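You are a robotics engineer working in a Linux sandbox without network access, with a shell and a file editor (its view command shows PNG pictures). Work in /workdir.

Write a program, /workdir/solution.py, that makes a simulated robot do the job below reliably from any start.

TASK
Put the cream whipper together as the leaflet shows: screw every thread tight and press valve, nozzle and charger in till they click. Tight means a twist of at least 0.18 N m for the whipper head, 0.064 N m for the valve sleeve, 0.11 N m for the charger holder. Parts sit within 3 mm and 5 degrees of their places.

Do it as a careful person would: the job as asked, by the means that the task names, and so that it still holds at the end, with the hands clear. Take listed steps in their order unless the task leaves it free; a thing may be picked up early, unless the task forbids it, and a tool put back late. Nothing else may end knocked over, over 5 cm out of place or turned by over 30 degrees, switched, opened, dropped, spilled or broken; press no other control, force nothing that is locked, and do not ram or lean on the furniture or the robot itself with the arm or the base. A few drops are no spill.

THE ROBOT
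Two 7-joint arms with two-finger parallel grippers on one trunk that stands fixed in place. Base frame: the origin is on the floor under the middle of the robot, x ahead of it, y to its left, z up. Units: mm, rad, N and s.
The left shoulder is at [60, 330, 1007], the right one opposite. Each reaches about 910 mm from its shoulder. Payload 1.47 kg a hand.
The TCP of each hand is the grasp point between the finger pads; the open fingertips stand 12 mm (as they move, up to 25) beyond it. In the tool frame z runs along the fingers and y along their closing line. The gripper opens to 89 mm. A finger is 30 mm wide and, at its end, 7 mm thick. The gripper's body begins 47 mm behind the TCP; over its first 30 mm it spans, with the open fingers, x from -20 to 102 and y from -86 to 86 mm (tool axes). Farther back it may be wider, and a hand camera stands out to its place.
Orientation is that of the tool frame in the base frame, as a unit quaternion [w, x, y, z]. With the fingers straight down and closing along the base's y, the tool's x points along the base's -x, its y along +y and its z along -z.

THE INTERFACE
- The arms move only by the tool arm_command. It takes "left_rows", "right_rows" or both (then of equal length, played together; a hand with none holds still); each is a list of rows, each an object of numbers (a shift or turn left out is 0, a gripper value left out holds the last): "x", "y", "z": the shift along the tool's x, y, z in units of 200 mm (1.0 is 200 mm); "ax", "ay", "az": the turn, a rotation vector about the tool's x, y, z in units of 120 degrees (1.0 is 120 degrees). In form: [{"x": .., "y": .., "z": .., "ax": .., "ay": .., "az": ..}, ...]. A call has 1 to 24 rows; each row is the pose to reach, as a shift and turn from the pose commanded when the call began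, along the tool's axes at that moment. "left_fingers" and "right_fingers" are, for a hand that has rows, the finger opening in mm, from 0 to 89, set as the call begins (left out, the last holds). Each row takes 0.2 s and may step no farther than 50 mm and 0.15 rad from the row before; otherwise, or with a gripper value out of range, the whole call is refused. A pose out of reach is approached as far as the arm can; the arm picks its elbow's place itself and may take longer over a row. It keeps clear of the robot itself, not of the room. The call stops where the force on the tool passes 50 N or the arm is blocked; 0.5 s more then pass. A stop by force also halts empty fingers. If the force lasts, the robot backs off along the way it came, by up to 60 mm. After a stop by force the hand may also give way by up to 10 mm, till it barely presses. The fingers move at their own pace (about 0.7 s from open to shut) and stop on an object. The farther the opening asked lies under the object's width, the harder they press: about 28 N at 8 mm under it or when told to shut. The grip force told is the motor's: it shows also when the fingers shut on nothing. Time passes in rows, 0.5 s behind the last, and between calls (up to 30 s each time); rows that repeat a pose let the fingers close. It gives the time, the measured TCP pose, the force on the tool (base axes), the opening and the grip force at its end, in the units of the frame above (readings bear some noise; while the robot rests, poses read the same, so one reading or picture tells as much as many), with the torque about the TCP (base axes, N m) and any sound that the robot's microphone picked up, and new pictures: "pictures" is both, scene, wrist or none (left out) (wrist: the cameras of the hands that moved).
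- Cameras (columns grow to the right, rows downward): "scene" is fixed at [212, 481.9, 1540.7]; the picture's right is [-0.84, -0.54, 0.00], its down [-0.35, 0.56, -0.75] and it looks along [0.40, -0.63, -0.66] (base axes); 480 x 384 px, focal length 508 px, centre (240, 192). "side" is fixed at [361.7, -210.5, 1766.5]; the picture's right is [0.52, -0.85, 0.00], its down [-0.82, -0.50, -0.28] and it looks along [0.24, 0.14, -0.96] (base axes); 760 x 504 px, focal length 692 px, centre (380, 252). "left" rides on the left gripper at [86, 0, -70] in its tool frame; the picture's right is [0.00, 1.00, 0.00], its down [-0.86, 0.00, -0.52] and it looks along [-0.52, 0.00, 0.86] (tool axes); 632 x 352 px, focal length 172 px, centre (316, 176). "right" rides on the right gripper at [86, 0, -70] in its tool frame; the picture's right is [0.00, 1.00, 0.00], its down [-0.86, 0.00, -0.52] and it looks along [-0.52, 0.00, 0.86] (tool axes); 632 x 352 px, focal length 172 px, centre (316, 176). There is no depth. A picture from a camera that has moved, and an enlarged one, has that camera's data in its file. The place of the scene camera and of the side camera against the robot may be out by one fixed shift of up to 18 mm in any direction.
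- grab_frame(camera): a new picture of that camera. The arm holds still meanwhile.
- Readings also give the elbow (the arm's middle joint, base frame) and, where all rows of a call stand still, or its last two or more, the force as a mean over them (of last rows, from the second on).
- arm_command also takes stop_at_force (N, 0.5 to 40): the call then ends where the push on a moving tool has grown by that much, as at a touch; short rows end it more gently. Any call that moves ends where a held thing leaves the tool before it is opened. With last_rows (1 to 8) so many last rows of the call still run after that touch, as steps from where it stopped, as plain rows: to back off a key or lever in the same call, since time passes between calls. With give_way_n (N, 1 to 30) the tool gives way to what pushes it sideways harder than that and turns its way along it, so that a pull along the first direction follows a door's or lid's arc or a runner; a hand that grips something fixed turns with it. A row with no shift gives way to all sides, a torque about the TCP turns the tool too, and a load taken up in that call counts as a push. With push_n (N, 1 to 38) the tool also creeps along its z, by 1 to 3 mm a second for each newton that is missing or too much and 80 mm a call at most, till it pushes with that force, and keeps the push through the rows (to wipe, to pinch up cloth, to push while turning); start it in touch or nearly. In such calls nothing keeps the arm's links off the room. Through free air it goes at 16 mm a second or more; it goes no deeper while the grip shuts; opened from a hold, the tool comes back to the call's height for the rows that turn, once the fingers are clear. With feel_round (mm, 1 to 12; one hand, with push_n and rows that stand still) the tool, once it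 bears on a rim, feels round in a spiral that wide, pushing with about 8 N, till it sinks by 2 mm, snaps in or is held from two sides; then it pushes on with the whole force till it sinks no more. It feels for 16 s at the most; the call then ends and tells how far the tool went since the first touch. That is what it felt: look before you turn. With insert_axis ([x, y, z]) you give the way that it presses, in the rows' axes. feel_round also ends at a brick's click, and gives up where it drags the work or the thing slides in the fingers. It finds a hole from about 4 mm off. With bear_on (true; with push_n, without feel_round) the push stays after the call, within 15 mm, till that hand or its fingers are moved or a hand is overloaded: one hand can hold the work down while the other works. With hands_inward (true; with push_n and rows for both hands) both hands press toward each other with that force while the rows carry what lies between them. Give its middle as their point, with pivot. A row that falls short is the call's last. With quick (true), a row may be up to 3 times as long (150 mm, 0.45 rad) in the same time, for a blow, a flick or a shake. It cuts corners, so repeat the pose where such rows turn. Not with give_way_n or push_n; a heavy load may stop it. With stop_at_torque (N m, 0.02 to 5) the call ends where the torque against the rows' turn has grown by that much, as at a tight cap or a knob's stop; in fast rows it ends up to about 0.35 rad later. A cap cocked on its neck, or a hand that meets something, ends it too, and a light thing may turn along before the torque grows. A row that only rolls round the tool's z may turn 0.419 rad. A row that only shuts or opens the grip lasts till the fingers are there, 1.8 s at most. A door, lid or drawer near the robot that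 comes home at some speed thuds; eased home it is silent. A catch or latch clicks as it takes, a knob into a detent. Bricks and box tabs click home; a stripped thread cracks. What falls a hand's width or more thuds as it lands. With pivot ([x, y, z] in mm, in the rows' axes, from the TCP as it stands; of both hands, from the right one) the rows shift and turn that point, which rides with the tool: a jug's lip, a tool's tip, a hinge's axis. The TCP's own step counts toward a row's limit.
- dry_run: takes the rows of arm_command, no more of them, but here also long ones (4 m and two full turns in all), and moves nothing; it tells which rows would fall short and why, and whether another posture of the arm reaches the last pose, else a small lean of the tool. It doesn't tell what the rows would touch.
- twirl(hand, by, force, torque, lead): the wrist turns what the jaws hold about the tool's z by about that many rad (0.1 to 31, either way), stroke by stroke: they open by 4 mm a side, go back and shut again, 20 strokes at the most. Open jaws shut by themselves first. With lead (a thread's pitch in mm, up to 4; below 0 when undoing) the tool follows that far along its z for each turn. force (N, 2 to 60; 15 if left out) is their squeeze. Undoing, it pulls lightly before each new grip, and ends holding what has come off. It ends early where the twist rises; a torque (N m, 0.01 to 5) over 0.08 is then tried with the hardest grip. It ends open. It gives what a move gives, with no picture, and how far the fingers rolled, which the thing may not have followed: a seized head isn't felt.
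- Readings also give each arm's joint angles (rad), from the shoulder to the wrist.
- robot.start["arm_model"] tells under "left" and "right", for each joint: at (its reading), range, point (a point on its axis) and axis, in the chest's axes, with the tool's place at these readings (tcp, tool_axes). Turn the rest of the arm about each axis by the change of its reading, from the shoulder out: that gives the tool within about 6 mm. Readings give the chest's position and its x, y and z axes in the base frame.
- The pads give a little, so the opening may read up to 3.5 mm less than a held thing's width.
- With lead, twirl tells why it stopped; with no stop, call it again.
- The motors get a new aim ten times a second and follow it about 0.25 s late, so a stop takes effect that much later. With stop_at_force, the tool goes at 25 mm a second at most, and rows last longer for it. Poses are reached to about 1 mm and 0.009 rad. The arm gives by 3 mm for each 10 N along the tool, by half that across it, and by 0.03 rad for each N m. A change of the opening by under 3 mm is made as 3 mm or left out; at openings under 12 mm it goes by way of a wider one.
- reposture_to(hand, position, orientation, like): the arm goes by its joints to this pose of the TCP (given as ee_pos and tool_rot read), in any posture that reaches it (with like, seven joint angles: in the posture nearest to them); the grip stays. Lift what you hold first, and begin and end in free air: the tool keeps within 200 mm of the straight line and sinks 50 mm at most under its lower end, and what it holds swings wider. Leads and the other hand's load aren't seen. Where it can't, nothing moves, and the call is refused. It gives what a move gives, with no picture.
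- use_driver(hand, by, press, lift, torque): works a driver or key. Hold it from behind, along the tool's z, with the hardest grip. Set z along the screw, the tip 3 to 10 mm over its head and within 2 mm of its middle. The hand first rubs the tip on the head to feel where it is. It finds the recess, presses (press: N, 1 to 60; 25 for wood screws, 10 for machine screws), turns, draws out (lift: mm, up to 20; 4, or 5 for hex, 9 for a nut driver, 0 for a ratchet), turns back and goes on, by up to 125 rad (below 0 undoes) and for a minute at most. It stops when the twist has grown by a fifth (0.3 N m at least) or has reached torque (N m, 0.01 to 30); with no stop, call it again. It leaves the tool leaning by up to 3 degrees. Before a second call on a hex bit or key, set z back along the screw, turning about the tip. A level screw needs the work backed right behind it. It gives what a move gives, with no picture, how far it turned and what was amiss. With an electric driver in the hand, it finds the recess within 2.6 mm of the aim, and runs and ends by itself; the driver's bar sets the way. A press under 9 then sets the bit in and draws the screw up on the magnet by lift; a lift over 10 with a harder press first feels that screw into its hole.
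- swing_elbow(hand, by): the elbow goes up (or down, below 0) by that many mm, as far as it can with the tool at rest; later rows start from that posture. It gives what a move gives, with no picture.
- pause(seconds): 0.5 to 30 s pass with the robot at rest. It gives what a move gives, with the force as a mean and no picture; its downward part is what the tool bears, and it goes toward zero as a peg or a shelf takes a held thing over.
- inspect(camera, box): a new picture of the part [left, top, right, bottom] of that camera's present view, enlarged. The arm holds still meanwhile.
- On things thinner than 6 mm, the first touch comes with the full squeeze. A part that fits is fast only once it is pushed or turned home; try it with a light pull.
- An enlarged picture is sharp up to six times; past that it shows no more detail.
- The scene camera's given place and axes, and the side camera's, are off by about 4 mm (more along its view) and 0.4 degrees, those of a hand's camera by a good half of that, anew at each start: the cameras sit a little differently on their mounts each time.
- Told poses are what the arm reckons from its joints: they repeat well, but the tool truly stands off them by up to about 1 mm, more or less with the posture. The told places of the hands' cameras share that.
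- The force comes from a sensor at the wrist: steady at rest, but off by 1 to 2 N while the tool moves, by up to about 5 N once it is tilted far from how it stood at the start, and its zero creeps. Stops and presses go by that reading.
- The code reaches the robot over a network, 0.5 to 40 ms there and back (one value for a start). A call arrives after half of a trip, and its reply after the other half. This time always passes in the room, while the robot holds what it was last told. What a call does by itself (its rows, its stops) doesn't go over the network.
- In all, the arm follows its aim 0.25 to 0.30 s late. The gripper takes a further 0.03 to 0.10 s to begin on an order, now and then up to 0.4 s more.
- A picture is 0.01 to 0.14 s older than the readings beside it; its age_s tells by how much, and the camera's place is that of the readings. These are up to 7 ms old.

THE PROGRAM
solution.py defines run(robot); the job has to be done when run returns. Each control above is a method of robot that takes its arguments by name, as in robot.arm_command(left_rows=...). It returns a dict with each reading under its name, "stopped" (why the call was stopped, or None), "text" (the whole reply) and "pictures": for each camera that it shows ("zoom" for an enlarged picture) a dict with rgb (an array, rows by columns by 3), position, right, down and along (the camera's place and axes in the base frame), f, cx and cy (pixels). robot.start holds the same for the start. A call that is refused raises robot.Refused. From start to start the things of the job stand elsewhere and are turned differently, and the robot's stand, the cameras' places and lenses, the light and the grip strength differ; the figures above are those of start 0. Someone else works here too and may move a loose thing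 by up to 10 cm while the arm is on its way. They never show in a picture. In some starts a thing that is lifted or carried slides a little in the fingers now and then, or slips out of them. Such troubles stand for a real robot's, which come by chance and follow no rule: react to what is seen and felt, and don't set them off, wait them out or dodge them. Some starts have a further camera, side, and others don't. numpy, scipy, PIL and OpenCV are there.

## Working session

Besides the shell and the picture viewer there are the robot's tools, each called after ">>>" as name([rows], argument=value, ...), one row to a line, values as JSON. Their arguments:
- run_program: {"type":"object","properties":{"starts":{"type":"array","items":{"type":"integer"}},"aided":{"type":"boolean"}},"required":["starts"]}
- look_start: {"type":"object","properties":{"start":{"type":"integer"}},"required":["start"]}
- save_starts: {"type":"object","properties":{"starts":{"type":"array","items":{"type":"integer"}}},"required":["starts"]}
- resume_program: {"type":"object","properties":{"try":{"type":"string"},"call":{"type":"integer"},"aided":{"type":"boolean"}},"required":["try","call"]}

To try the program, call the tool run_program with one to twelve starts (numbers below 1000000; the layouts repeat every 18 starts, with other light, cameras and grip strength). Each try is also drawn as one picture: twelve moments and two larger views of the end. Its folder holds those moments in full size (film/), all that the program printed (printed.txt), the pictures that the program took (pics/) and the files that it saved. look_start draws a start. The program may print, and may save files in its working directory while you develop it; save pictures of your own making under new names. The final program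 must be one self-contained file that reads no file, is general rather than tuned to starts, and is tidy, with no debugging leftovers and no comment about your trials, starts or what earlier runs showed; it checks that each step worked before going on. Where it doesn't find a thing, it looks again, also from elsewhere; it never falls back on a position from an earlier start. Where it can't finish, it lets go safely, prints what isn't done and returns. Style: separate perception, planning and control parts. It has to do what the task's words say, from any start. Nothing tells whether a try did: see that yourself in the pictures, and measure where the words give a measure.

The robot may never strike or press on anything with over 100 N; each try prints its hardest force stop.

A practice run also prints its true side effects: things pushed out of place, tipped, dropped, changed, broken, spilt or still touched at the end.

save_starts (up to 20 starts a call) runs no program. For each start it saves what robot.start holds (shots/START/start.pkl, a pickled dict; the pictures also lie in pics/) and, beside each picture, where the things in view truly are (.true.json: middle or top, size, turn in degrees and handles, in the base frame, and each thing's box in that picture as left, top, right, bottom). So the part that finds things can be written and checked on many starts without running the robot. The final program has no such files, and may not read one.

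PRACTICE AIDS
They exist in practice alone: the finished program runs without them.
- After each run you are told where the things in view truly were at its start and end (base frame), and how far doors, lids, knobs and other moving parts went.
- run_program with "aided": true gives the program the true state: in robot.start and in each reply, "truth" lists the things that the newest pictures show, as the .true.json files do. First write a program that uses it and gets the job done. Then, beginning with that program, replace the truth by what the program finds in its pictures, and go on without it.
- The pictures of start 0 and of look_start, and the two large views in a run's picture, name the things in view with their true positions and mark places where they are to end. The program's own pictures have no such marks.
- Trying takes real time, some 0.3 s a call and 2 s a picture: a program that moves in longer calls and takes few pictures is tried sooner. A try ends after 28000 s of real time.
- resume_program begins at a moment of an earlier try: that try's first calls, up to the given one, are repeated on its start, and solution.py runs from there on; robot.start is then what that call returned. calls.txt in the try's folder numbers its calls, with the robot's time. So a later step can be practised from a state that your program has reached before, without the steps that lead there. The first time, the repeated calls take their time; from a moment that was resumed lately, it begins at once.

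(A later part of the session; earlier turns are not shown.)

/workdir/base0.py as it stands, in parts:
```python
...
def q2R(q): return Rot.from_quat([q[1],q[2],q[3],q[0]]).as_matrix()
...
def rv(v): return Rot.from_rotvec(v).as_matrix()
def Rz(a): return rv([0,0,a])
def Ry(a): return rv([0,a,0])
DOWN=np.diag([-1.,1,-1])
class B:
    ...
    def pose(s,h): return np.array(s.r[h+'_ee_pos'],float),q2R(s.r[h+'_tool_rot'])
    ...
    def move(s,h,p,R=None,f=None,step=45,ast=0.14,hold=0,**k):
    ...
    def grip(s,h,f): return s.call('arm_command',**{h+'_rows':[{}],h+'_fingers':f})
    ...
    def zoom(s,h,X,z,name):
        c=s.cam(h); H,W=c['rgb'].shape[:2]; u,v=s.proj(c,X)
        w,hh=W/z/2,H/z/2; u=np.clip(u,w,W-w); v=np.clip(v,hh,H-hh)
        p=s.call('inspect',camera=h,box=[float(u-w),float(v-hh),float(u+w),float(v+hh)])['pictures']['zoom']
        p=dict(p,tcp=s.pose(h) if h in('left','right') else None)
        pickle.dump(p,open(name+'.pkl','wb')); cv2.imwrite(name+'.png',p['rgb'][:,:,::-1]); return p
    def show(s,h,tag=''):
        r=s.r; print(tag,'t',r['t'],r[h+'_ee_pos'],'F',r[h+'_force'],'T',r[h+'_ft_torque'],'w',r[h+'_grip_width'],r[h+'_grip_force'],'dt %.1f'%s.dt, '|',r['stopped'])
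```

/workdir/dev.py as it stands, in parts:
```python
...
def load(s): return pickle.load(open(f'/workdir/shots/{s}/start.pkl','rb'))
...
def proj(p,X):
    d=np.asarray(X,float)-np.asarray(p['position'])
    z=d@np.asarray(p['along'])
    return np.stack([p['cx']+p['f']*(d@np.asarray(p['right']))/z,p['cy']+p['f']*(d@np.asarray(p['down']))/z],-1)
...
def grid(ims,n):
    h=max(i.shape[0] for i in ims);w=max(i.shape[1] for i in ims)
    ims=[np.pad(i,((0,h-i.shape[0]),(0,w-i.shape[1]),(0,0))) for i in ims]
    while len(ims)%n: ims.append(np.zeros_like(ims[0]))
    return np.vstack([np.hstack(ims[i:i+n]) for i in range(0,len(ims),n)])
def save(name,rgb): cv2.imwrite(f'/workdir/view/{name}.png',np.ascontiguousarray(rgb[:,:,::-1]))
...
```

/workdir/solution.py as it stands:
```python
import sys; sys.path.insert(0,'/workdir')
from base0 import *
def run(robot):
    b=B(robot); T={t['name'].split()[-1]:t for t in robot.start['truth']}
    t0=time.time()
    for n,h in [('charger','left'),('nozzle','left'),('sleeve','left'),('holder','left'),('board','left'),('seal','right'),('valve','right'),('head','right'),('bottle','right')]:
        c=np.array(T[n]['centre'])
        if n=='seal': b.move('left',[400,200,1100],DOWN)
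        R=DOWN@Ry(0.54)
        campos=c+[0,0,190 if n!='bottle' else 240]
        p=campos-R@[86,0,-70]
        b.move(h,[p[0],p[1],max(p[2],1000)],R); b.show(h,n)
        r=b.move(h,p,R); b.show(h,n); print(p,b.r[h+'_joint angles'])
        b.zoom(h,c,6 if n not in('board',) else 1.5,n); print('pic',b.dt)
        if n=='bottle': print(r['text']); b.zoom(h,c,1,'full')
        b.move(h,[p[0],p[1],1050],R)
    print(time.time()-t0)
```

View /workdir/view/a.png

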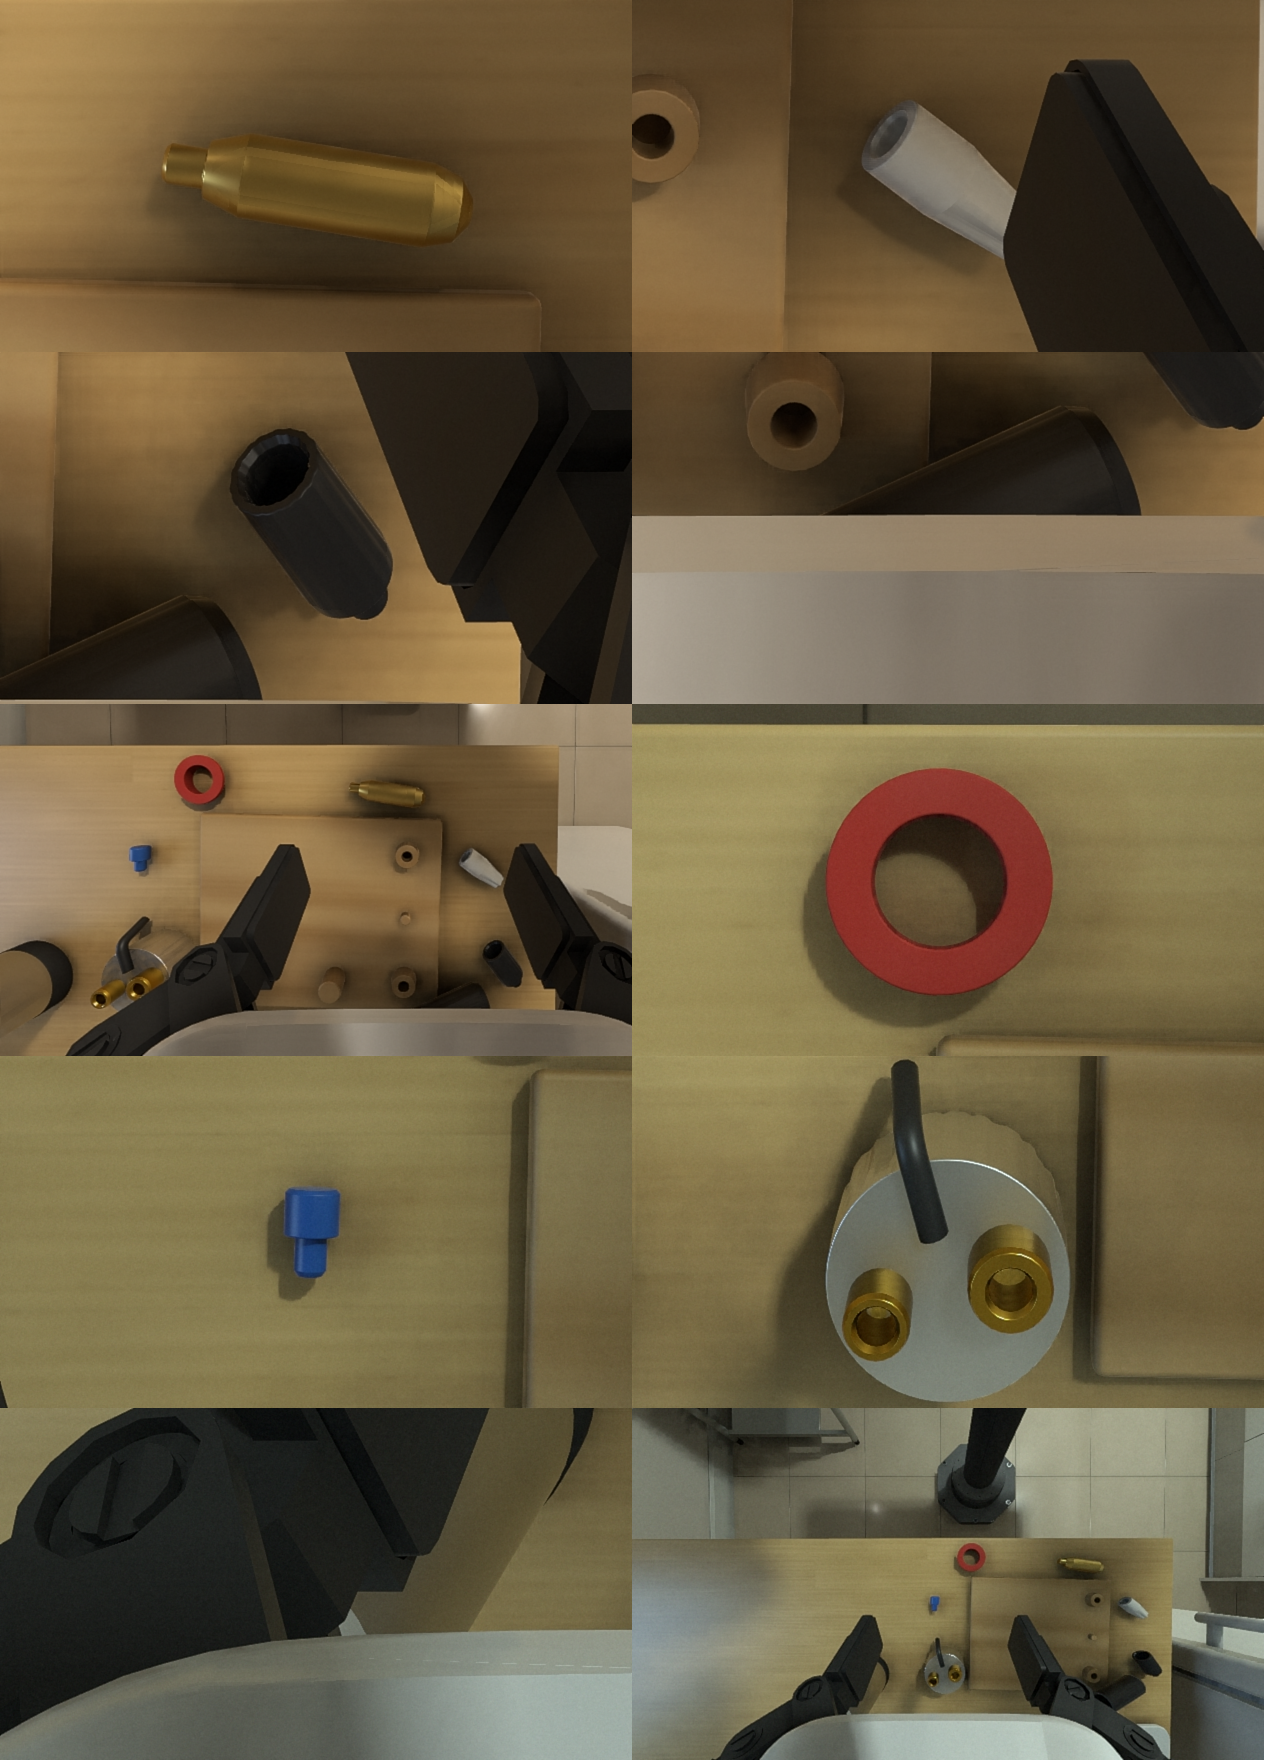

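```bash
cd /workdir
cat > k0.py <<'EOF'
from dev import *
from base0 import *
def fk(m,q,chest):
    R=np.eye(3);t=np.zeros(3);P=[];A=[]
    for p,a,q0,qq in zip(np.array(m['point']),np.array(m['axis']),m['at'],q):
        P.append(R@p+t);A.append(R@a)
        Rj=rv(a/np.linalg.norm(a)*(qq-q0)); t=t+R@(p-Rj@p);R=R@Rj
    return R@m['tcp']+t+chest,R@np.array(m['tool_axes']).T,np.array(P)+chest,np.array(A)
d=load(1);ch=np.array(d['chest position'])
np.set_printoptions(precision=3,suppress=True)
print(fk(d['arm_model']['right'],[0.295, 1.119, -0.358, 0.407, 0.422, 2.161, -2.95],ch)[:2],[606.8, -172.8, 937.1],q2R([-0.261, 0.002, 0.965, 0.003]))
print(fk(d['arm_model']['left'],[0.417, 1.154, 0.059, 0.431, 0.188, 2.019, -2.648],ch)[0],[571.5, 29.8, 903.4])
for h in ('left','right'):
    print(h,*fk(d['arm_model'][h],np.zeros(7),ch),sep='\n')
for s in range(18):
    d=load(s)
    for h in('left','right'):
        R=q2R(d[h+'_tool_rot']);p=d['pictures'][h]
        print(h,R.T@(p['position']-d[h+'_ee_pos']),R.T@p['along'],p['f'],end=' ')
    print()
EOF
python3 k0.py
```

```text
(array([ 606.431, -172.815,  936.541]), array([[-0.862,  0.003, -0.506],
       [ 0.001,  1.   ,  0.005],
       [ 0.506,  0.004, -0.862]])) [606.8, -172.8, 937.1] [[-0.864  0.005 -0.504]
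 [ 0.002  1.     0.007]
 [ 0.504  0.005 -0.864]]
[571.572  29.505 903.127] [571.5, 29.8, 903.4]
left
[ -41.099  329.973 1889.379]
[[-1. -0. -0.]
 [ 0. -1. -0.]
 [-0. -0.  1.]]
[[  60.     330.    1007.   ]
 [  60.     330.    1007.   ]
 [  60.011  330.019 1300.01 ]
 [ 112.446  330.011 1300.044]
 [  34.919  330.034 1642.569]
 [  34.919  330.034 1642.569]
 [ -41.095  329.968 1739.579]]
[[ 0.  0. -1.]
 [ 0.  1.  0.]
 [ 0.  0. -1.]
 [-0.  1.  0.]
 [ 0.  0. -1.]
 [-0.  1.  0.]
 [ 0.  0. -1.]]
right
[ -41.053 -329.926 1889.285]
[[-1. -0. -0.]
 [ 0. -1.  0.]
 [-0.  0.  1.]]
[[  60.    -330.    1007.   ]
 [  60.    -330.    1007.   ]
 [  60.011 -330.016 1300.039]
 [ 112.518 -329.995 1300.018]
 [  35.023 -329.975 1642.492]
 [  35.023 -329.975 1642.492]
 [ -41.012 -329.976 1739.485]]
[[ 0.  0.  1.]
 [ 0.  1.  0.]
 [-0. -0.  1.]
 [ 0.  1. -0.]
 [-0.  0.  1.]
 [ 0.  1.  0.]
 [-0.  0.  1.]]
left [ 84.9   1.  -69.5] [-0.517 -0.001  0.856] 172.2 right [ 85.838   0.233 -69.329] [-0.517 -0.002  0.856] 172.2 
left [ 87.   -1.1 -69.7] [-0.515 -0.     0.857] 172.2 right [ 85.561  -0.1   -69.571] [-0.515 -0.     0.857] 172.2 
left [ 86.46    0.8   -69.973] [-0.515  0.001  0.857] 172.2 right [ 85.7   0.2 -69.5] [-0.516  0.     0.857] 172.2 
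left [ 86.023   0.928 -69.945] [-0.515  0.     0.857] 172.2 right [ 85.6  -0.1 -69.5] [-0.516 -0.     0.857] 172.2 
left [ 86.6   0.6 -69.9] [-0.519  0.001  0.855] 172.2 right [ 85.8    -0.239 -69.4  ] [-0.519  0.002  0.855] 172.2 
left [ 84.8  -1.3 -69.8] [-0.518  0.     0.856] 172.2 right [ 85.3     0.029 -69.2  ] [-0.518  0.001  0.856] 172.2 
left [ 86.5  -0.6 -69.9] [-0.517 -0.     0.856] 172.2 right [ 85.9   0.  -69.3] [-0.518 -0.     0.856] 172.2 
left [ 85.4     1.16  -69.802] [-0.517  0.002  0.856] 172.2 right [ 86.1     0.067 -69.6  ] [-0.516  0.001  0.857] 172.2 
left [ 86.6  -0.4 -70. ] [-0.518  0.001  0.856] 172.2 right [ 85.74    0.029 -69.629] [-0.519  0.001  0.855] 172.2 
left [ 85.9  -1.3 -69.6] [-0.517 -0.001  0.856] 172.2 right [ 85.7  -0.3 -69.6] [-0.517 -0.001  0.856] 172.2 
left [ 85.263   1.09  -69.873] [-0.516  0.001  0.857] 172.2 right [ 85.5     0.029 -69.4  ] [-0.516  0.001  0.857] 172.2 
left [ 84.7    -0.539 -69.599] [-0.516  0.     0.856] 172.2 right [ 85.64   -0.032 -69.729] [-0.517 -0.002  0.856] 172.2 
left [ 87.339   0.01  -69.425] [-0.518 -0.001  0.856] 172.2 right [ 85.661  -0.171 -69.271] [-0.516 -0.     0.857] 172.2 
left [ 86.6   0.7 -69.8] [-0.516  0.     0.857] 172.2 right [ 85.6     0.261 -69.401] [-0.515  0.001  0.857] 172.2 
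left [ 86.   -1.7 -69.4] [-0.517 -0.001  0.856] 172.2 right [ 85.462  -0.029 -69.271] [-0.516 -0.001  0.857] 172.2 
left [ 86.46   -0.9   -69.873] [-0.517 -0.001  0.856] 172.2 right [ 86.1  -0.1 -69.5] [-0.518 -0.     0.855] 172.2 
left [ 85.498   1.071 -69.6  ] [-0.518 -0.002  0.856] 172.2 right [ 85.3   0.2 -69.5] [-0.518 -0.001  0.855] 172.2 
left [ 84.7  -0.3 -69.6] [-0.518  0.001  0.855] 172.2 right [ 85.64    0.029 -69.729] [-0.518  0.001  0.855] 172.2 
```

```bash
cd /workdir; python3 -c "
import pickle,numpy as np,glob
np.set_printoptions(precision=3,suppress=True)
for f in sorted(glob.glob('runs/003_start1/*.pkl')):
    p=pickle.load(open(f,'rb'));t,R=p['tcp'];print(f,R.T@(p['position']-t),R.T@p['along'],R.T@p['right'],p['f'],p['cx'],p['cy'])
"
cat > solution.py <<'EOF'
import sys; sys.path.insert(0,'/workdir')
from base0 import *
SH={'left':np.array([60,330.]),'right':np.array([60,-330.])}
def ori(az,tilt,roll=0):
    # tool pointing down, tilted by tilt toward azimuth az, camera on top/outer side
    return Rz(az)@Ry(-tilt)@np.diag([1.,-1,-1])@Rz(roll)
def view(b,h,X,az,el,dist,name,z=6):
    # camera sees X from azimuth az (direction of looking), el = angle of the ray from vertical
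    R=ori(az,el+0.40); ray=Rz(az)@np.array([np.sin(el),0,-np.cos(el)])
    p=X-ray*dist-R@[86,0,-70]
    b.move(h,p,R); b.show(h,name); print(np.round(p),b.r[h+'_joint angles'])
    b.zoom(h,X,z,name)
def run(robot):
    b=B(robot); T={t['name'].split()[-1]:t for t in robot.start['truth']}
    b.move('left',[330,330,1100],DOWN); b.move('left',[330,330,1100],ori(-np.pi/2,0)); b.move('left',[330,330,1100],ori(0,0.3))
    b.move('right',[330,-330,1100],DOWN); b.move('right',[330,-330,1100],ori(np.pi/2,0)); b.move('right',[330,-330,1100],ori(0,0.3))
    for h,names in (('left',['charger','nozzle','sleeve','valve']),('right',['seal','head','holder','bottle'])):
        for n in names:
            c=np.array(T[n]['centre']); d=c[:2]-SH[h]; az=np.arctan2(d[1],d[0])
            k=(1 if n!='bottle' else 1.9)*(1.2 if n in('holder','head','charger') else 1)
            view(b,h,c,az,0.0,190*k,n+'0',6 if n!='bottle' else 4)
            view(b,h,c,az+0.6,0.7,200*k,n+'1',6 if n!='bottle' else 4)
            view(b,h,c,az-0.6,0.7,200*k,n+'2',6 if n!='bottle' else 4)
            if n in('head','bottle'): view(b,h,c,az,1.2,250*k/1.2,n+'3',5 if n!='bottle' else 3.5)
            b.move(h,b.pose(h)[0]*[1,1,0]+[0,0,1050],ori(az,0.5))
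        b.move(h,[330,SH[h][1],1100],ori(0,0.3))
    # gripper seen by the other hand
    b.move('right',[420,-100,1050],ori(0,0))
    for f in (89,60,40,20,0):
        b.grip('right',f); b.show('right')
        X=np.array([420,-100,1070.])
        if f==89:
            R=ori(-np.pi/2,np.pi/2+0.3); b.move('left',[420,200,1000],ori(-np.pi/2,1.2))
            b.move('left',np.array([420,200,1050])-R@[86,0,-70],R); b.show('left')
        b.zoom('left',X,4,f'gs{f}')
        if f==89: b.zoom('left',X+[0,0,100],1.2,f'gsfull')
    b.move('right',[420,-100,1050],ori(np.pi/2,0))
    b.move('right',[420,-100,1050],ori(np.pi/2,0))
    for f in (0,20,40,60,89):
        b.grip('right',f); b.show('right')
        b.zoom('left',X,3.5,f'gf{f}')
        b.zoom('right',X,1,f'own{f}')
    b.zoom('left',X+[0,0,100],1.2,f'gffull')
EOF
```

```text
runs/003_start1/board.pkl [ 86.138  -1.034 -69.426] [-0.516 -0.002  0.857] [0.    1.    0.002] 258.3 405.6 88.0
runs/003_start1/bottle.pkl [ 85.306   0.08  -69.588] [-0.514 -0.002  0.857] [0.001 1.    0.003] 1032.6 946.2 -556.1
runs/003_start1/charger.pkl [ 86.319  -0.865 -69.144] [-0.515 -0.     0.858] [0.001 1.    0.001] 1032.7 325.9 149.9
runs/003_start1/full.pkl [ 85.306   0.08  -69.588] [-0.514 -0.002  0.858] [0.001 1.    0.003] 172.2 316.0 176.0
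runs/003_start1/head.pkl [ 85.262   0.429 -69.123] [-0.516 -0.002  0.857] [-0.     1.     0.002] 1033.6 346.9 -327.6
runs/003_start1/holder.pkl [ 86.351  -0.933 -69.192] [-0.516 -0.002  0.856] [0.    1.    0.003] 1032.7 169.4 -703.4
runs/003_start1/nozzle.pkl [ 86.087  -0.755 -69.137] [-0.514 -0.002  0.858] [-0.     1.     0.002] 1032.7 -19.5 -145.7
runs/003_start1/seal.pkl [ 85.125   0.048 -69.086] [-0.515 -0.002  0.857] [-0.     1.     0.002] 1032.6 310.6 172.7
runs/003_start1/sleeve.pkl [ 86.04   -0.933 -69.253] [-0.516 -0.002  0.856] [0.    1.    0.002] 1032.6 -88.7 -518.7
runs/003_start1/valve.pkl [ 85.567  -0.069 -69.641] [-0.516 -0.002  0.856] [-0.     1.     0.002] 1032.7 412.2 47.4
```

>>> run_program(starts=[3], aided=true)

```text
start 3: the program ran to its end; ended at 128 s after 100 calls; force stops 0; side effects: none; picture: runs/004_start3/film.png
truly, at the start (base frame, mm): whipper bottle middle [711.0, -235.0, 847.0], turned -111.0 degrees; red seal middle [662.0, -58.0, 795.0], turned 132.0 degrees; whipper head middle [664.0, -138.0, 800.0], turned 89.0 degrees; blue valve middle [511.0, 136.0, 787.0], turned 127.0 degrees; valve sleeve middle [618.0, 160.0, 791.0], turned -20.0 degrees; star nozzle middle [531.0, 66.0, 788.0], turned -8.0 degrees; cream charger middle [671.0, 179.0, 789.0], turned -131.0 degrees; charger holder middle [556.0, -113.0, 794.0], turned -127.0 degrees; whipper parts board middle [645.0, 27.0, 794.0], turned -89.0 degrees
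truly, at the end (base frame, mm): whipper bottle middle [711.0, -235.0, 847.0], turned -111.0 degrees; red seal middle [662.0, -58.0, 795.0], turned 132.0 degrees; whipper head middle [664.0, -138.0, 800.0], turned 89.0 degrees; blue valve middle [511.0, 136.0, 787.0], turned 127.0 degrees; valve sleeve middle [618.0, 160.0, 791.0], turned -20.0 degrees; star nozzle middle [531.0, 66.0, 788.0], turned -8.0 degrees; cream charger middle [671.0, 179.0, 789.0], turned -131.0 degrees; charger holder middle [556.0, -113.0, 794.0], turned -127.0 degrees; whipper parts board middle [645.0, 27.0, 794.0], turned -89.0 degrees; kitchen scale tare button middle [804.0, 65.0, 799.0], slid to -0.0 (shut 0.0, open 2.0)
truly, parts that move: kitchen scale tare button slides from 0 (shut) to 2 (open) mm: -0 at the start, -0 to -0 on the way, -0 at the end; freezer door turns from 0 (shut) to 112 (open) degrees: 0 at the start, 0 to 0 on the way, 0 at the end
.712]
head3 t 79.3 [511.3, -187.4, 806.8] F [-0.1, 0.4, -0.2] T [-0.03, -0.03, -0.07] w 88.8 0.0 dt 0.7 | None
[ 511. -187.  807.] [1.309, 1.621, -0.773, 2.461, 0.698, -1.644, 1.15]
holder0 t 84.4 [508.9, -134.4, 924.9] F [0.5, 0.0, 0.0] T [-0.02, 0.07, 0.01] w 88.8 0.0 dt 0.9 | None
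[ 508. -134.  924.] [1.408, 1.004, -1.67, 1.957, -1.789, -1.229, 2.11]
holder1 t 87.2 [487.0, -224.9, 868.7] F [0.0, 0.3, -0.5] T [0.01, -0.04, -0.02] w 88.8 0.1 dt 1.1 | None
[ 486. -224.  869.] [0.55, 0.829, -0.922, 2.409, -1.216, -1.641, 0.358]
holder2 t 89.6 [426.0, -88.6, 868.5] F [0.3, 0.3, 0.1] T [-0.05, 0.05, -0.06] w 88.8 0.0 dt 0.8 | None
[427. -89. 869.] [1.569, 0.536, -0.37, 2.468, 1.539, -0.895, -0.182]
bottle0 t 95.4 [626.8, -223.1, 1100.2] F [0.0, 0.1, -0.3] T [-0.01, 0.0, 0.0] w 88.8 0.1 dt 1.3 | None
[ 660. -243. 1110.] [0.037, 0.871, 0.871, 0.428, 2.377, -1.559, -2.944]
bottle1 t 97.8 [555.4, -370.6, 1037.0] F [0.1, 0.4, -0.7] T [0.01, -0.06, -0.03] w 88.8 0.0 dt 0.8 | None
[ 548. -385. 1029.] [-1.204, 1.798, 2.344, 2.03, 1.632, -1.323, -3.063]
bottle2 t 100.2 [513.1, -137.8, 1029.7] F [0.9, -0.1, 0.2] T [0.01, 0.1, -0.02] w 88.8 0.1 dt 0.9 | None
[ 512. -138. 1029.] [-0.063, 0.611, 1.201, 2.019, 1.475, -1.593, -0.899]
bottle3 t 102.9 [416.9, -276.5, 907.2] F [-0.2, 0.2, -0.2] T [-0.02, -0.02, -0.04] w 88.8 0.1 dt 0.9 | None
[ 418. -278.  907.] [1.573, 1.751, -0.864, 3.044, 0.749, -1.641, 1.686]
 t 108.5 [419.4, -100.5, 1048.8] F [0.1, 0.1, -0.5] T [-0.02, 0.01, -0.01] w 88.8 0.0 dt 0.3 | None
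 t 114.2 [420.6, 107.9, 988.6] F [0.1, 0.0, -0.1] T [0.0, 0.16, -0.06] w 88.8 0.0 dt 0.5 | None
 t 115.6 [419.3, -100.5, 1048.8] F [0.3, 0.1, -0.1] T [-0.01, 0.06, -0.01] w 59.9 0.0 dt 0.4 | None
 t 116.8 [419.3, -100.5, 1048.8] F [0.4, 0.1, -0.2] T [-0.01, 0.07, -0.01] w 40.0 0.1 dt 0.4 | None
 t 117.9 [419.3, -100.5, 1048.8] F [0.4, 0.2, -0.3] T [-0.03, 0.05, -0.01] w 19.9 0.1 dt 0.5 | None
 t 119.1 [419.3, -100.5, 1048.8] F [0.3, -0.1, -0.4] T [0.02, 0.05, 0.0] w 0.0 22.4 dt 0.4 | None
 t 123.6 [419.8, -100.4, 1050.6] F [0.0, 0.1, -0.1] T [-0.01, 0.02, 0.0] w 0.0 23.1 dt 0.3 | None
 t 124.7 [419.8, -100.4, 1050.6] F [0.1, 0.2, -0.5] T [-0.03, 0.02, 0.0] w 19.9 0.0 dt 0.5 | None
 t 125.8 [419.8, -100.4, 1050.6] F [0.1, 0.1, -0.3] T [-0.01, 0.03, 0.0] w 40.0 0.0 dt 0.3 | None
 t 126.8 [419.8, -100.4, 1050.6] F [0.1, 0.4, -0.3] T [-0.05, 0.03, 0.0] w 59.9 0.1 dt 0.3 | None
 t 127.9 [419.8, -100.4, 1050.6] F [0.2, 0.0, -0.2] T [0.01, 0.03, 0.01] w 88.8 0.0 dt 0.4 | None
```

```bash
cd /workdir; python3 -c "
from dev import *
L=lambda n:cv2.imread(f'runs/004_start3/{n}.png')[:,:,::-1]
save('a',grid([L(n+k)[:,66:566] for n in 'charger nozzle sleeve valve holder'.split() for k in '012'],3))
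save('b',grid([L(n) for n in 'seal1 head0 head1 head3 bottle1 bottle3 gs89 gs0 gsfull gffull'.split()],2))
"; head -56 runs/004_start3/printed.txt | grep -v '^[a-z]'
```

```text
[621. 191. 919.] [-0.208, 0.199, 0.457, 2.11, -0.171, 0.454, 0.126]
[548. 133. 864.] [0.459, 0.236, 0.192, 2.351, -1.808, 0.911, 2.51]
[584. 277. 864.] [-1.302, 1.134, 1.15, 1.991, -2.714, -0.284, 1.269]
[486.  91. 880.] [0.983, 0.351, -0.618, 1.897, -2.724, -0.592, 2.761]
[426.  57. 833.] [2.328, 0.974, -1.445, 2.512, -1.607, 0.077, 2.894]
[484. 161. 833.] [0.667, 0.946, -0.84, 2.36, -1.08, -1.655, 0.354]
[568. 175. 883.] [1.14, 0.935, -1.408, 1.806, -1.841, -1.058, 2.189]
[517. 128. 836.] [2.03, 1.22, -1.443, 2.508, -0.873, -0.164, 2.276]
[552. 242. 836.] [0.529, 1.028, -0.913, 2.203, -1.005, -1.649, 0.532]
[463. 157. 879.] [1.569, 0.716, -1.597, 2.243, -1.906, -0.888, 2.009]
[408. 116. 832.] [2.491, 1.173, -1.468, 2.806, -0.691, -0.106, 2.178]
[455. 225. 832.] [0.461, 0.862, -0.787, 2.52, -1.178, -1.646, 0.173]
[615. -79. 887.] [0.04, 0.351, 0.396, 2.007, -0.29, 0.426, 0.206]
[ 607. -148.  840.] [-1.077, 1.232, 1.136, 2.279, -0.67, -0.127, -0.859]
[558. -40. 840.] [0.286, 1.025, 0.806, 1.909, 1.03, -1.457, -0.696]
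[ 614. -154.  930.] [-0.34, 0.913, 1.281, 1.419, 2.014, -1.122, -2.443]
[ 583. -241.  875.] [-1.25, 1.625, 1.749, 2.166, 1.58, -0.686, -3.077]
[ 538. -100.  875.] [0.061, 1.03, 1.018, 2.054, 1.044, -1.649, -0.712]
[ 511. -187.  807.] [1.309, 1.621, -0.773, 2.461, 0.698, -1.644, 1.15]
[ 508. -134.  924.] [1.408, 1.004, -1.67, 1.957, -1.789, -1.229, 2.11]
[ 486. -224.  869.] [0.55, 0.829, -0.922, 2.409, -1.216, -1.641, 0.358]
[427. -89. 869.] [1.569, 0.536, -0.37, 2.468, 1.539, -0.895, -0.182]
[ 660. -243. 1110.] [0.037, 0.871, 0.871, 0.428, 2.377, -1.559, -2.944]
[ 548. -385. 1029.] [-1.204, 1.798, 2.344, 2.03, 1.632, -1.323, -3.063]
[ 512. -138. 1029.] [-0.063, 0.611, 1.201, 2.019, 1.475, -1.593, -0.899]
[ 418. -278.  907.] [1.573, 1.751, -0.864, 3.044, 0.749, -1.641, 1.686]
 t 108.5 [419.4, -100.5, 1048.8] F [0.1, 0.1, -0.5] T [-0.02, 0.01, -0.01] w 88.8 0.0 dt 0.3 | None
 t 114.2 [420.6, 107.9, 988.6] F [0.1, 0.0, -0.1] T [0.0, 0.16, -0.06] w 88.8 0.0 dt 0.5 | None
 t 115.6 [419.3, -100.5, 1048.8] F [0.3, 0.1, -0.1] T [-0.01, 0.06, -0.01] w 59.9 0.0 dt 0.4 | None
 t 116.8 [419.3, -100.5, 1048.8] F [0.4, 0.1, -0.2] T [-0.01, 0.07, -0.01] w 40.0 0.1 dt 0.4 | None
```

View /workdir/view/a.png

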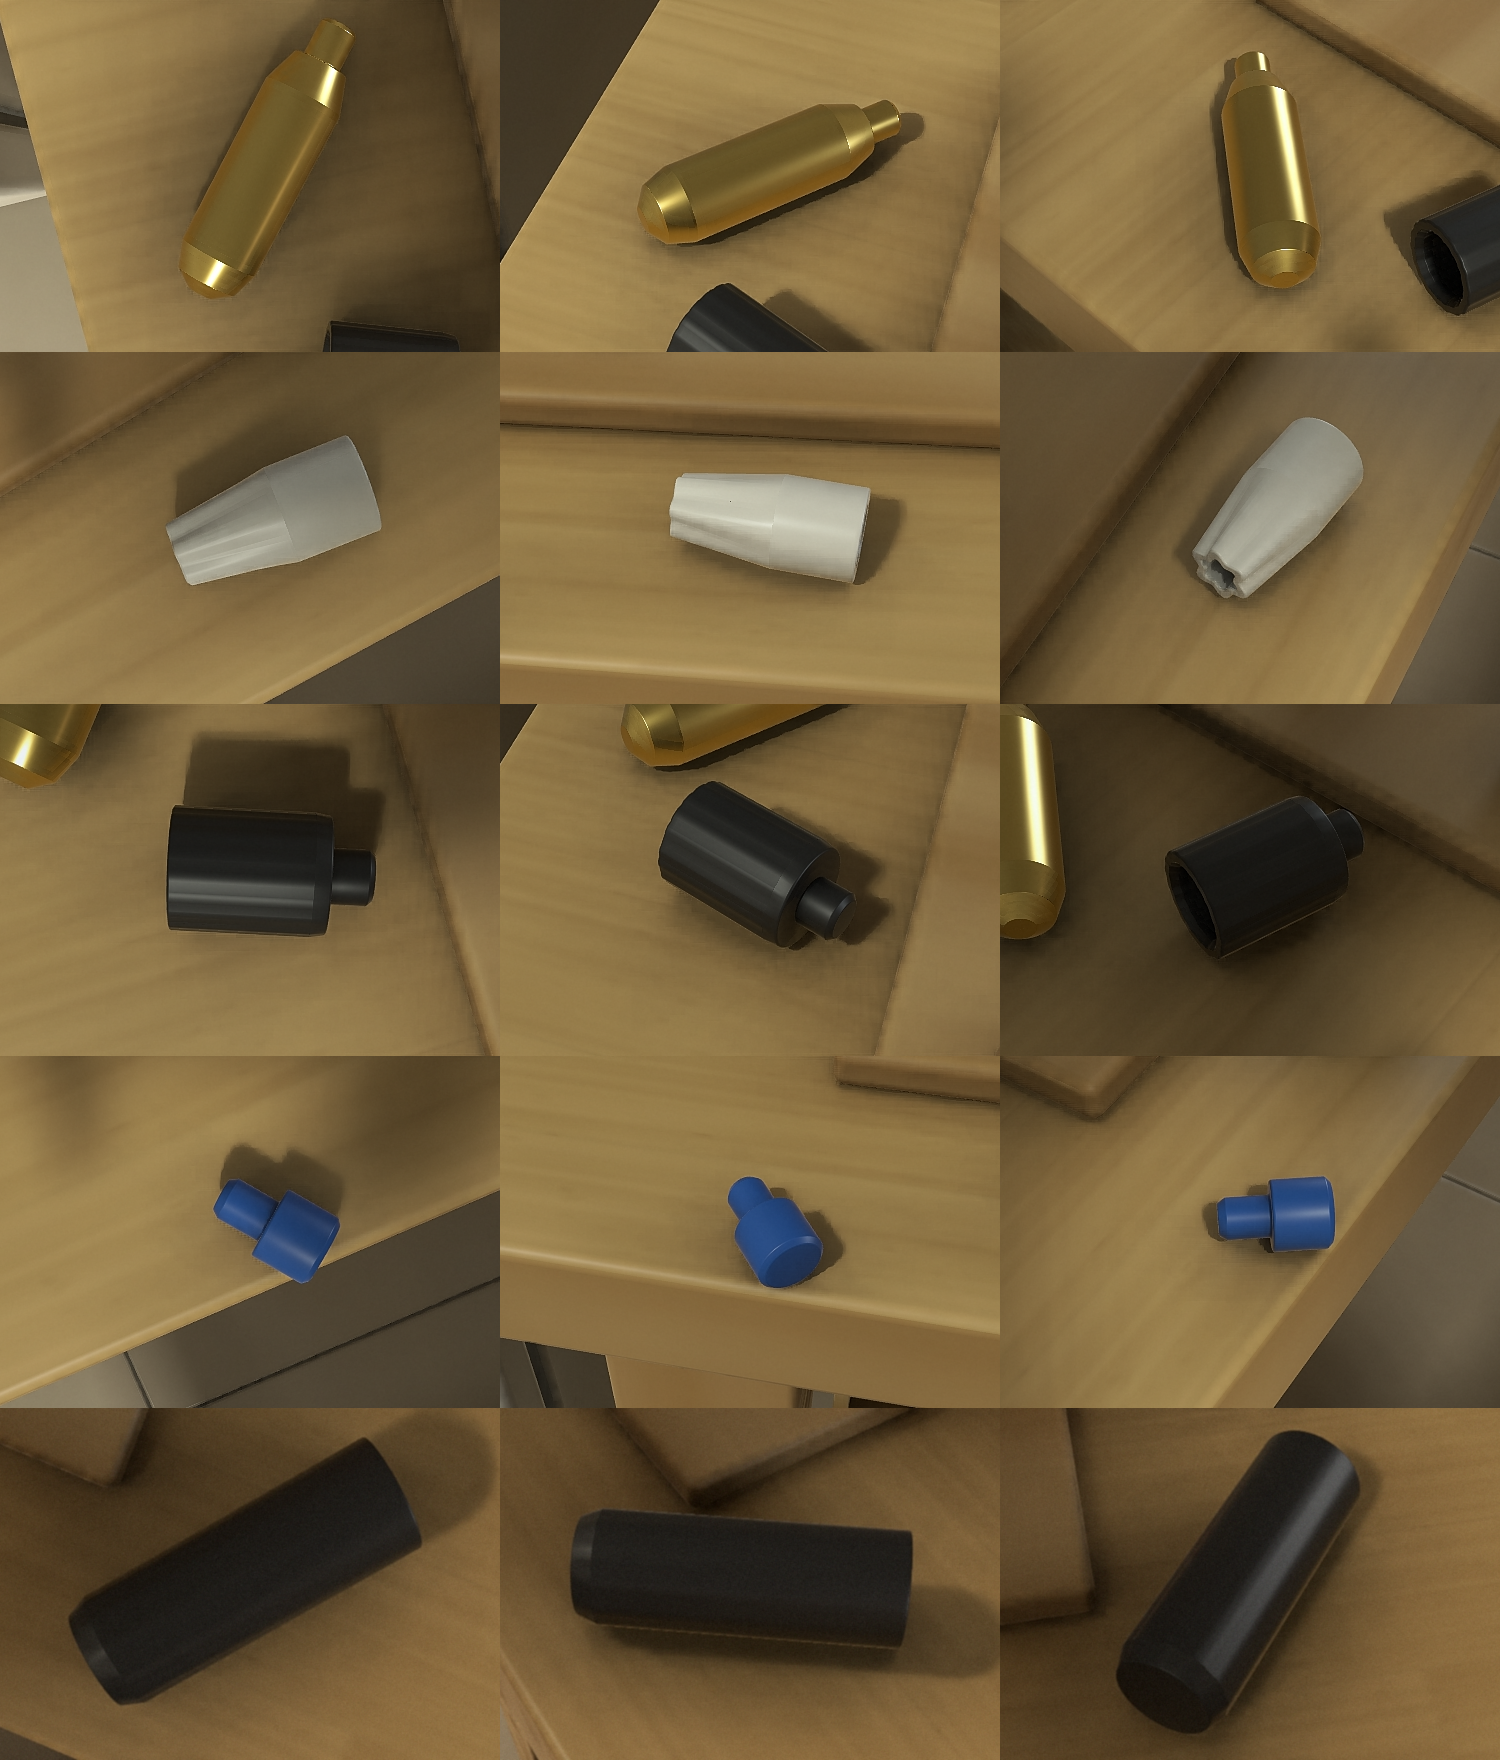

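View /workdir/view/b.png

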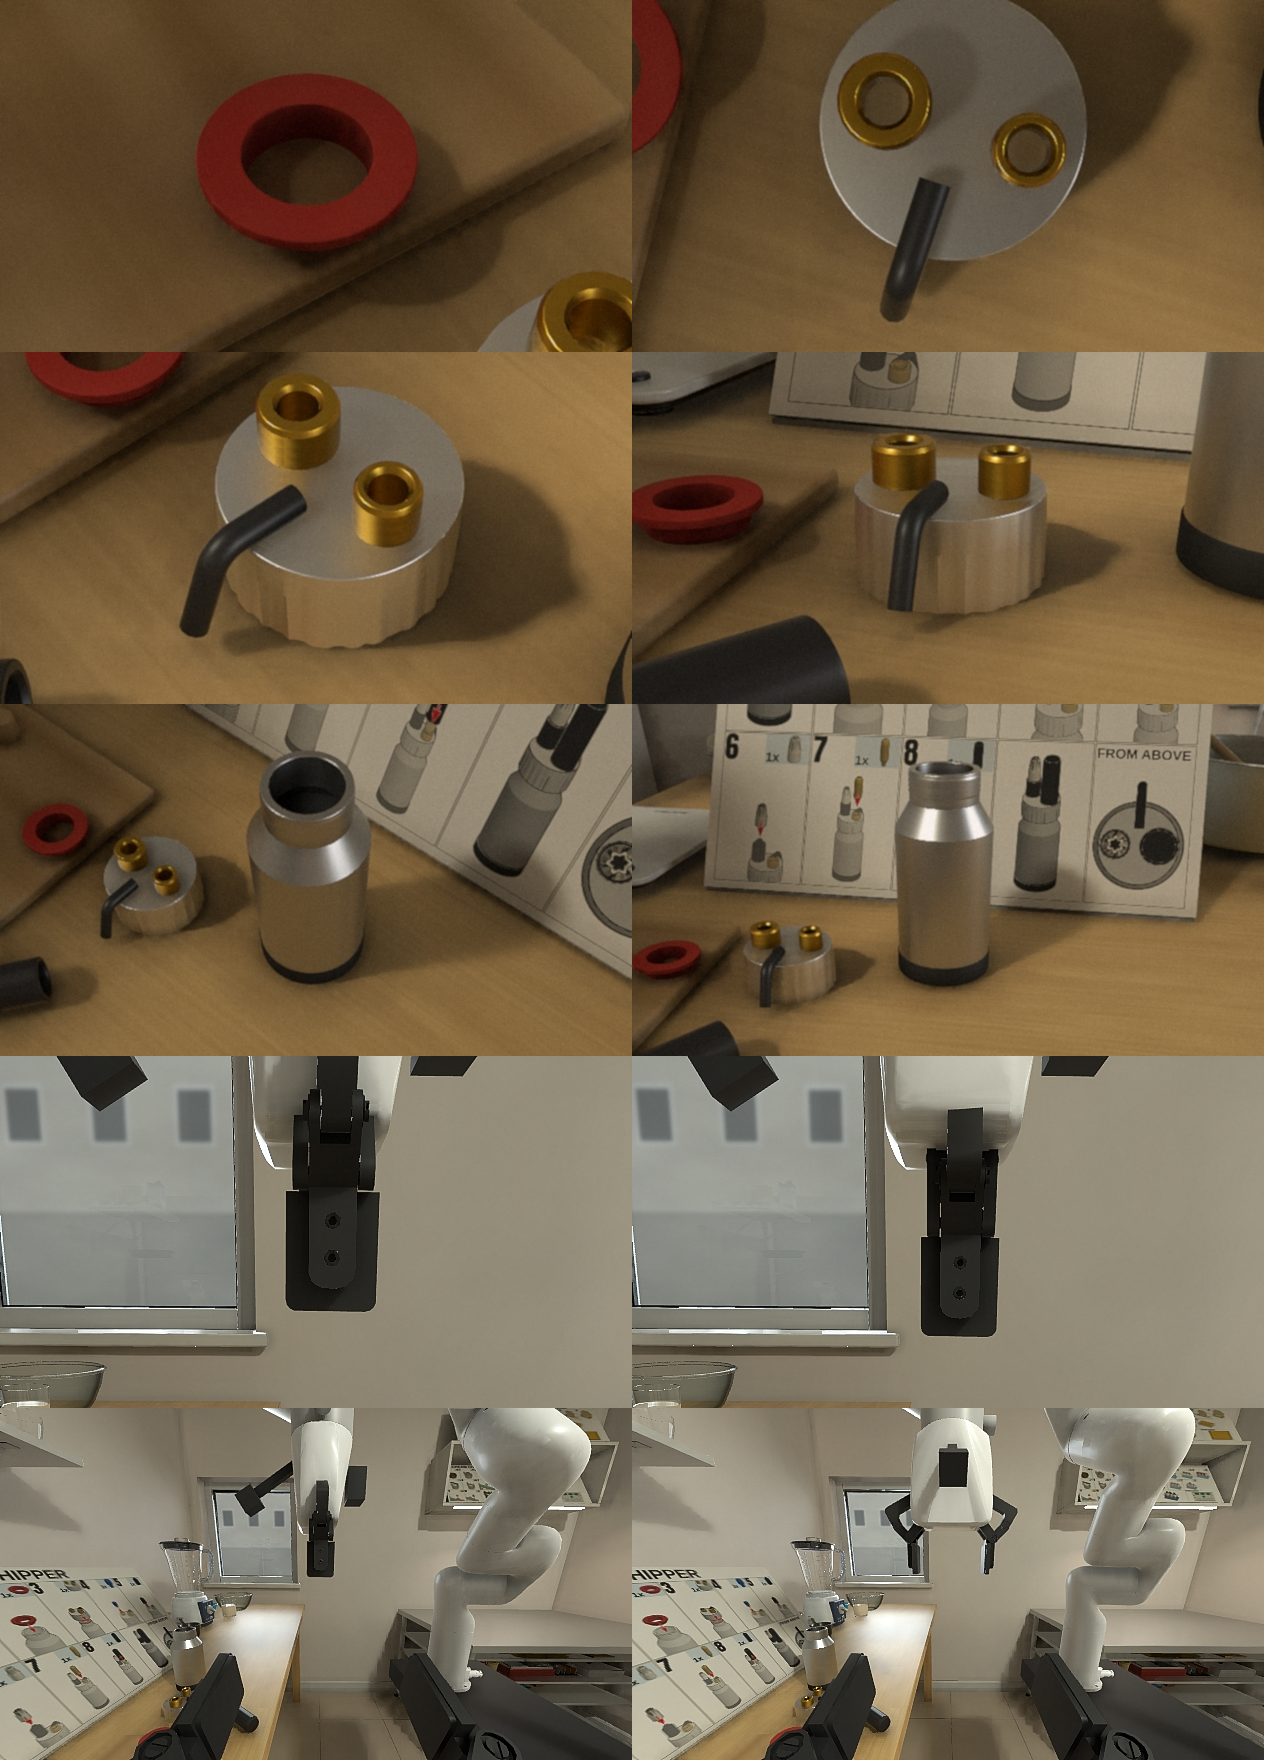

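```bash
cd /workdir; cat >> dev.py <<'EOF'
def plane(p,o,ex,ey,xr,yr,res,step=10,lab=True):
    xs=np.arange(xr[0],xr[1],res);ys=np.arange(yr[0],yr[1],res)
    X=np.asarray(o,float)+xs[None,:,None]*np.asarray(ex)+ys[:,None,None]*np.asarray(ey)
    uv=proj(p,X).astype(np.float32)-0.5
    im=cv2.remap(p['rgb'],uv[...,0],uv[...,1],cv2.INTER_CUBIC)
    im=(255*(im/255.)**0.6).astype(np.uint8);ov=im.copy()
    for x in np.arange(np.ceil(xr[0]/step)*step,xr[1],step):
        u=int(round((x-xr[0])/res));cv2.line(ov,(u,0),(u,im.shape[0]),(0,255,255),1)
        if lab:cv2.putText(im,'%g'%x,(u+1,10),0,0.33,(255,255,0),1)
    for y in np.arange(np.ceil(yr[0]/step)*step,yr[1],step):
        v=int(round((y-yr[0])/res));cv2.line(ov,(0,v),(im.shape[1],v),(0,255,255),1)
        if lab:cv2.putText(im,'%g'%y,(0,v-1),0,0.33,(255,255,0),1)
    return cv2.addWeighted(im,0.75,ov,0.25,0)
def pk(f): return pickle.load(open(f,'rb'))
EOF
python3 -c "
from dev import *
D='runs/004_start3/'
o=[419.8,-100.4,1050.6]
ims=[plane(pk(D+f'gf{f}.pkl'),o,[-1,0,0],[0,0,-1],(-95,95),(-75,35),0.3) for f in (0,20,40,89)]
a=plane(pk(D+'gffull.pkl'),o,[-1,0,0],[0,0,-1],(-150,150),(-260,40),0.47,20)
b=plane(pk(D+'gsfull.pkl'),[419.4,-100.5,1048.8],[1,0,0],[0,0,-1],(-150,150),(-260,40),0.47,20)
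save('a',np.vstack([grid(ims,2)[:,:1268],np.hstack([a,b])[:,:1268]]))
"
```

```text
(no output)
```

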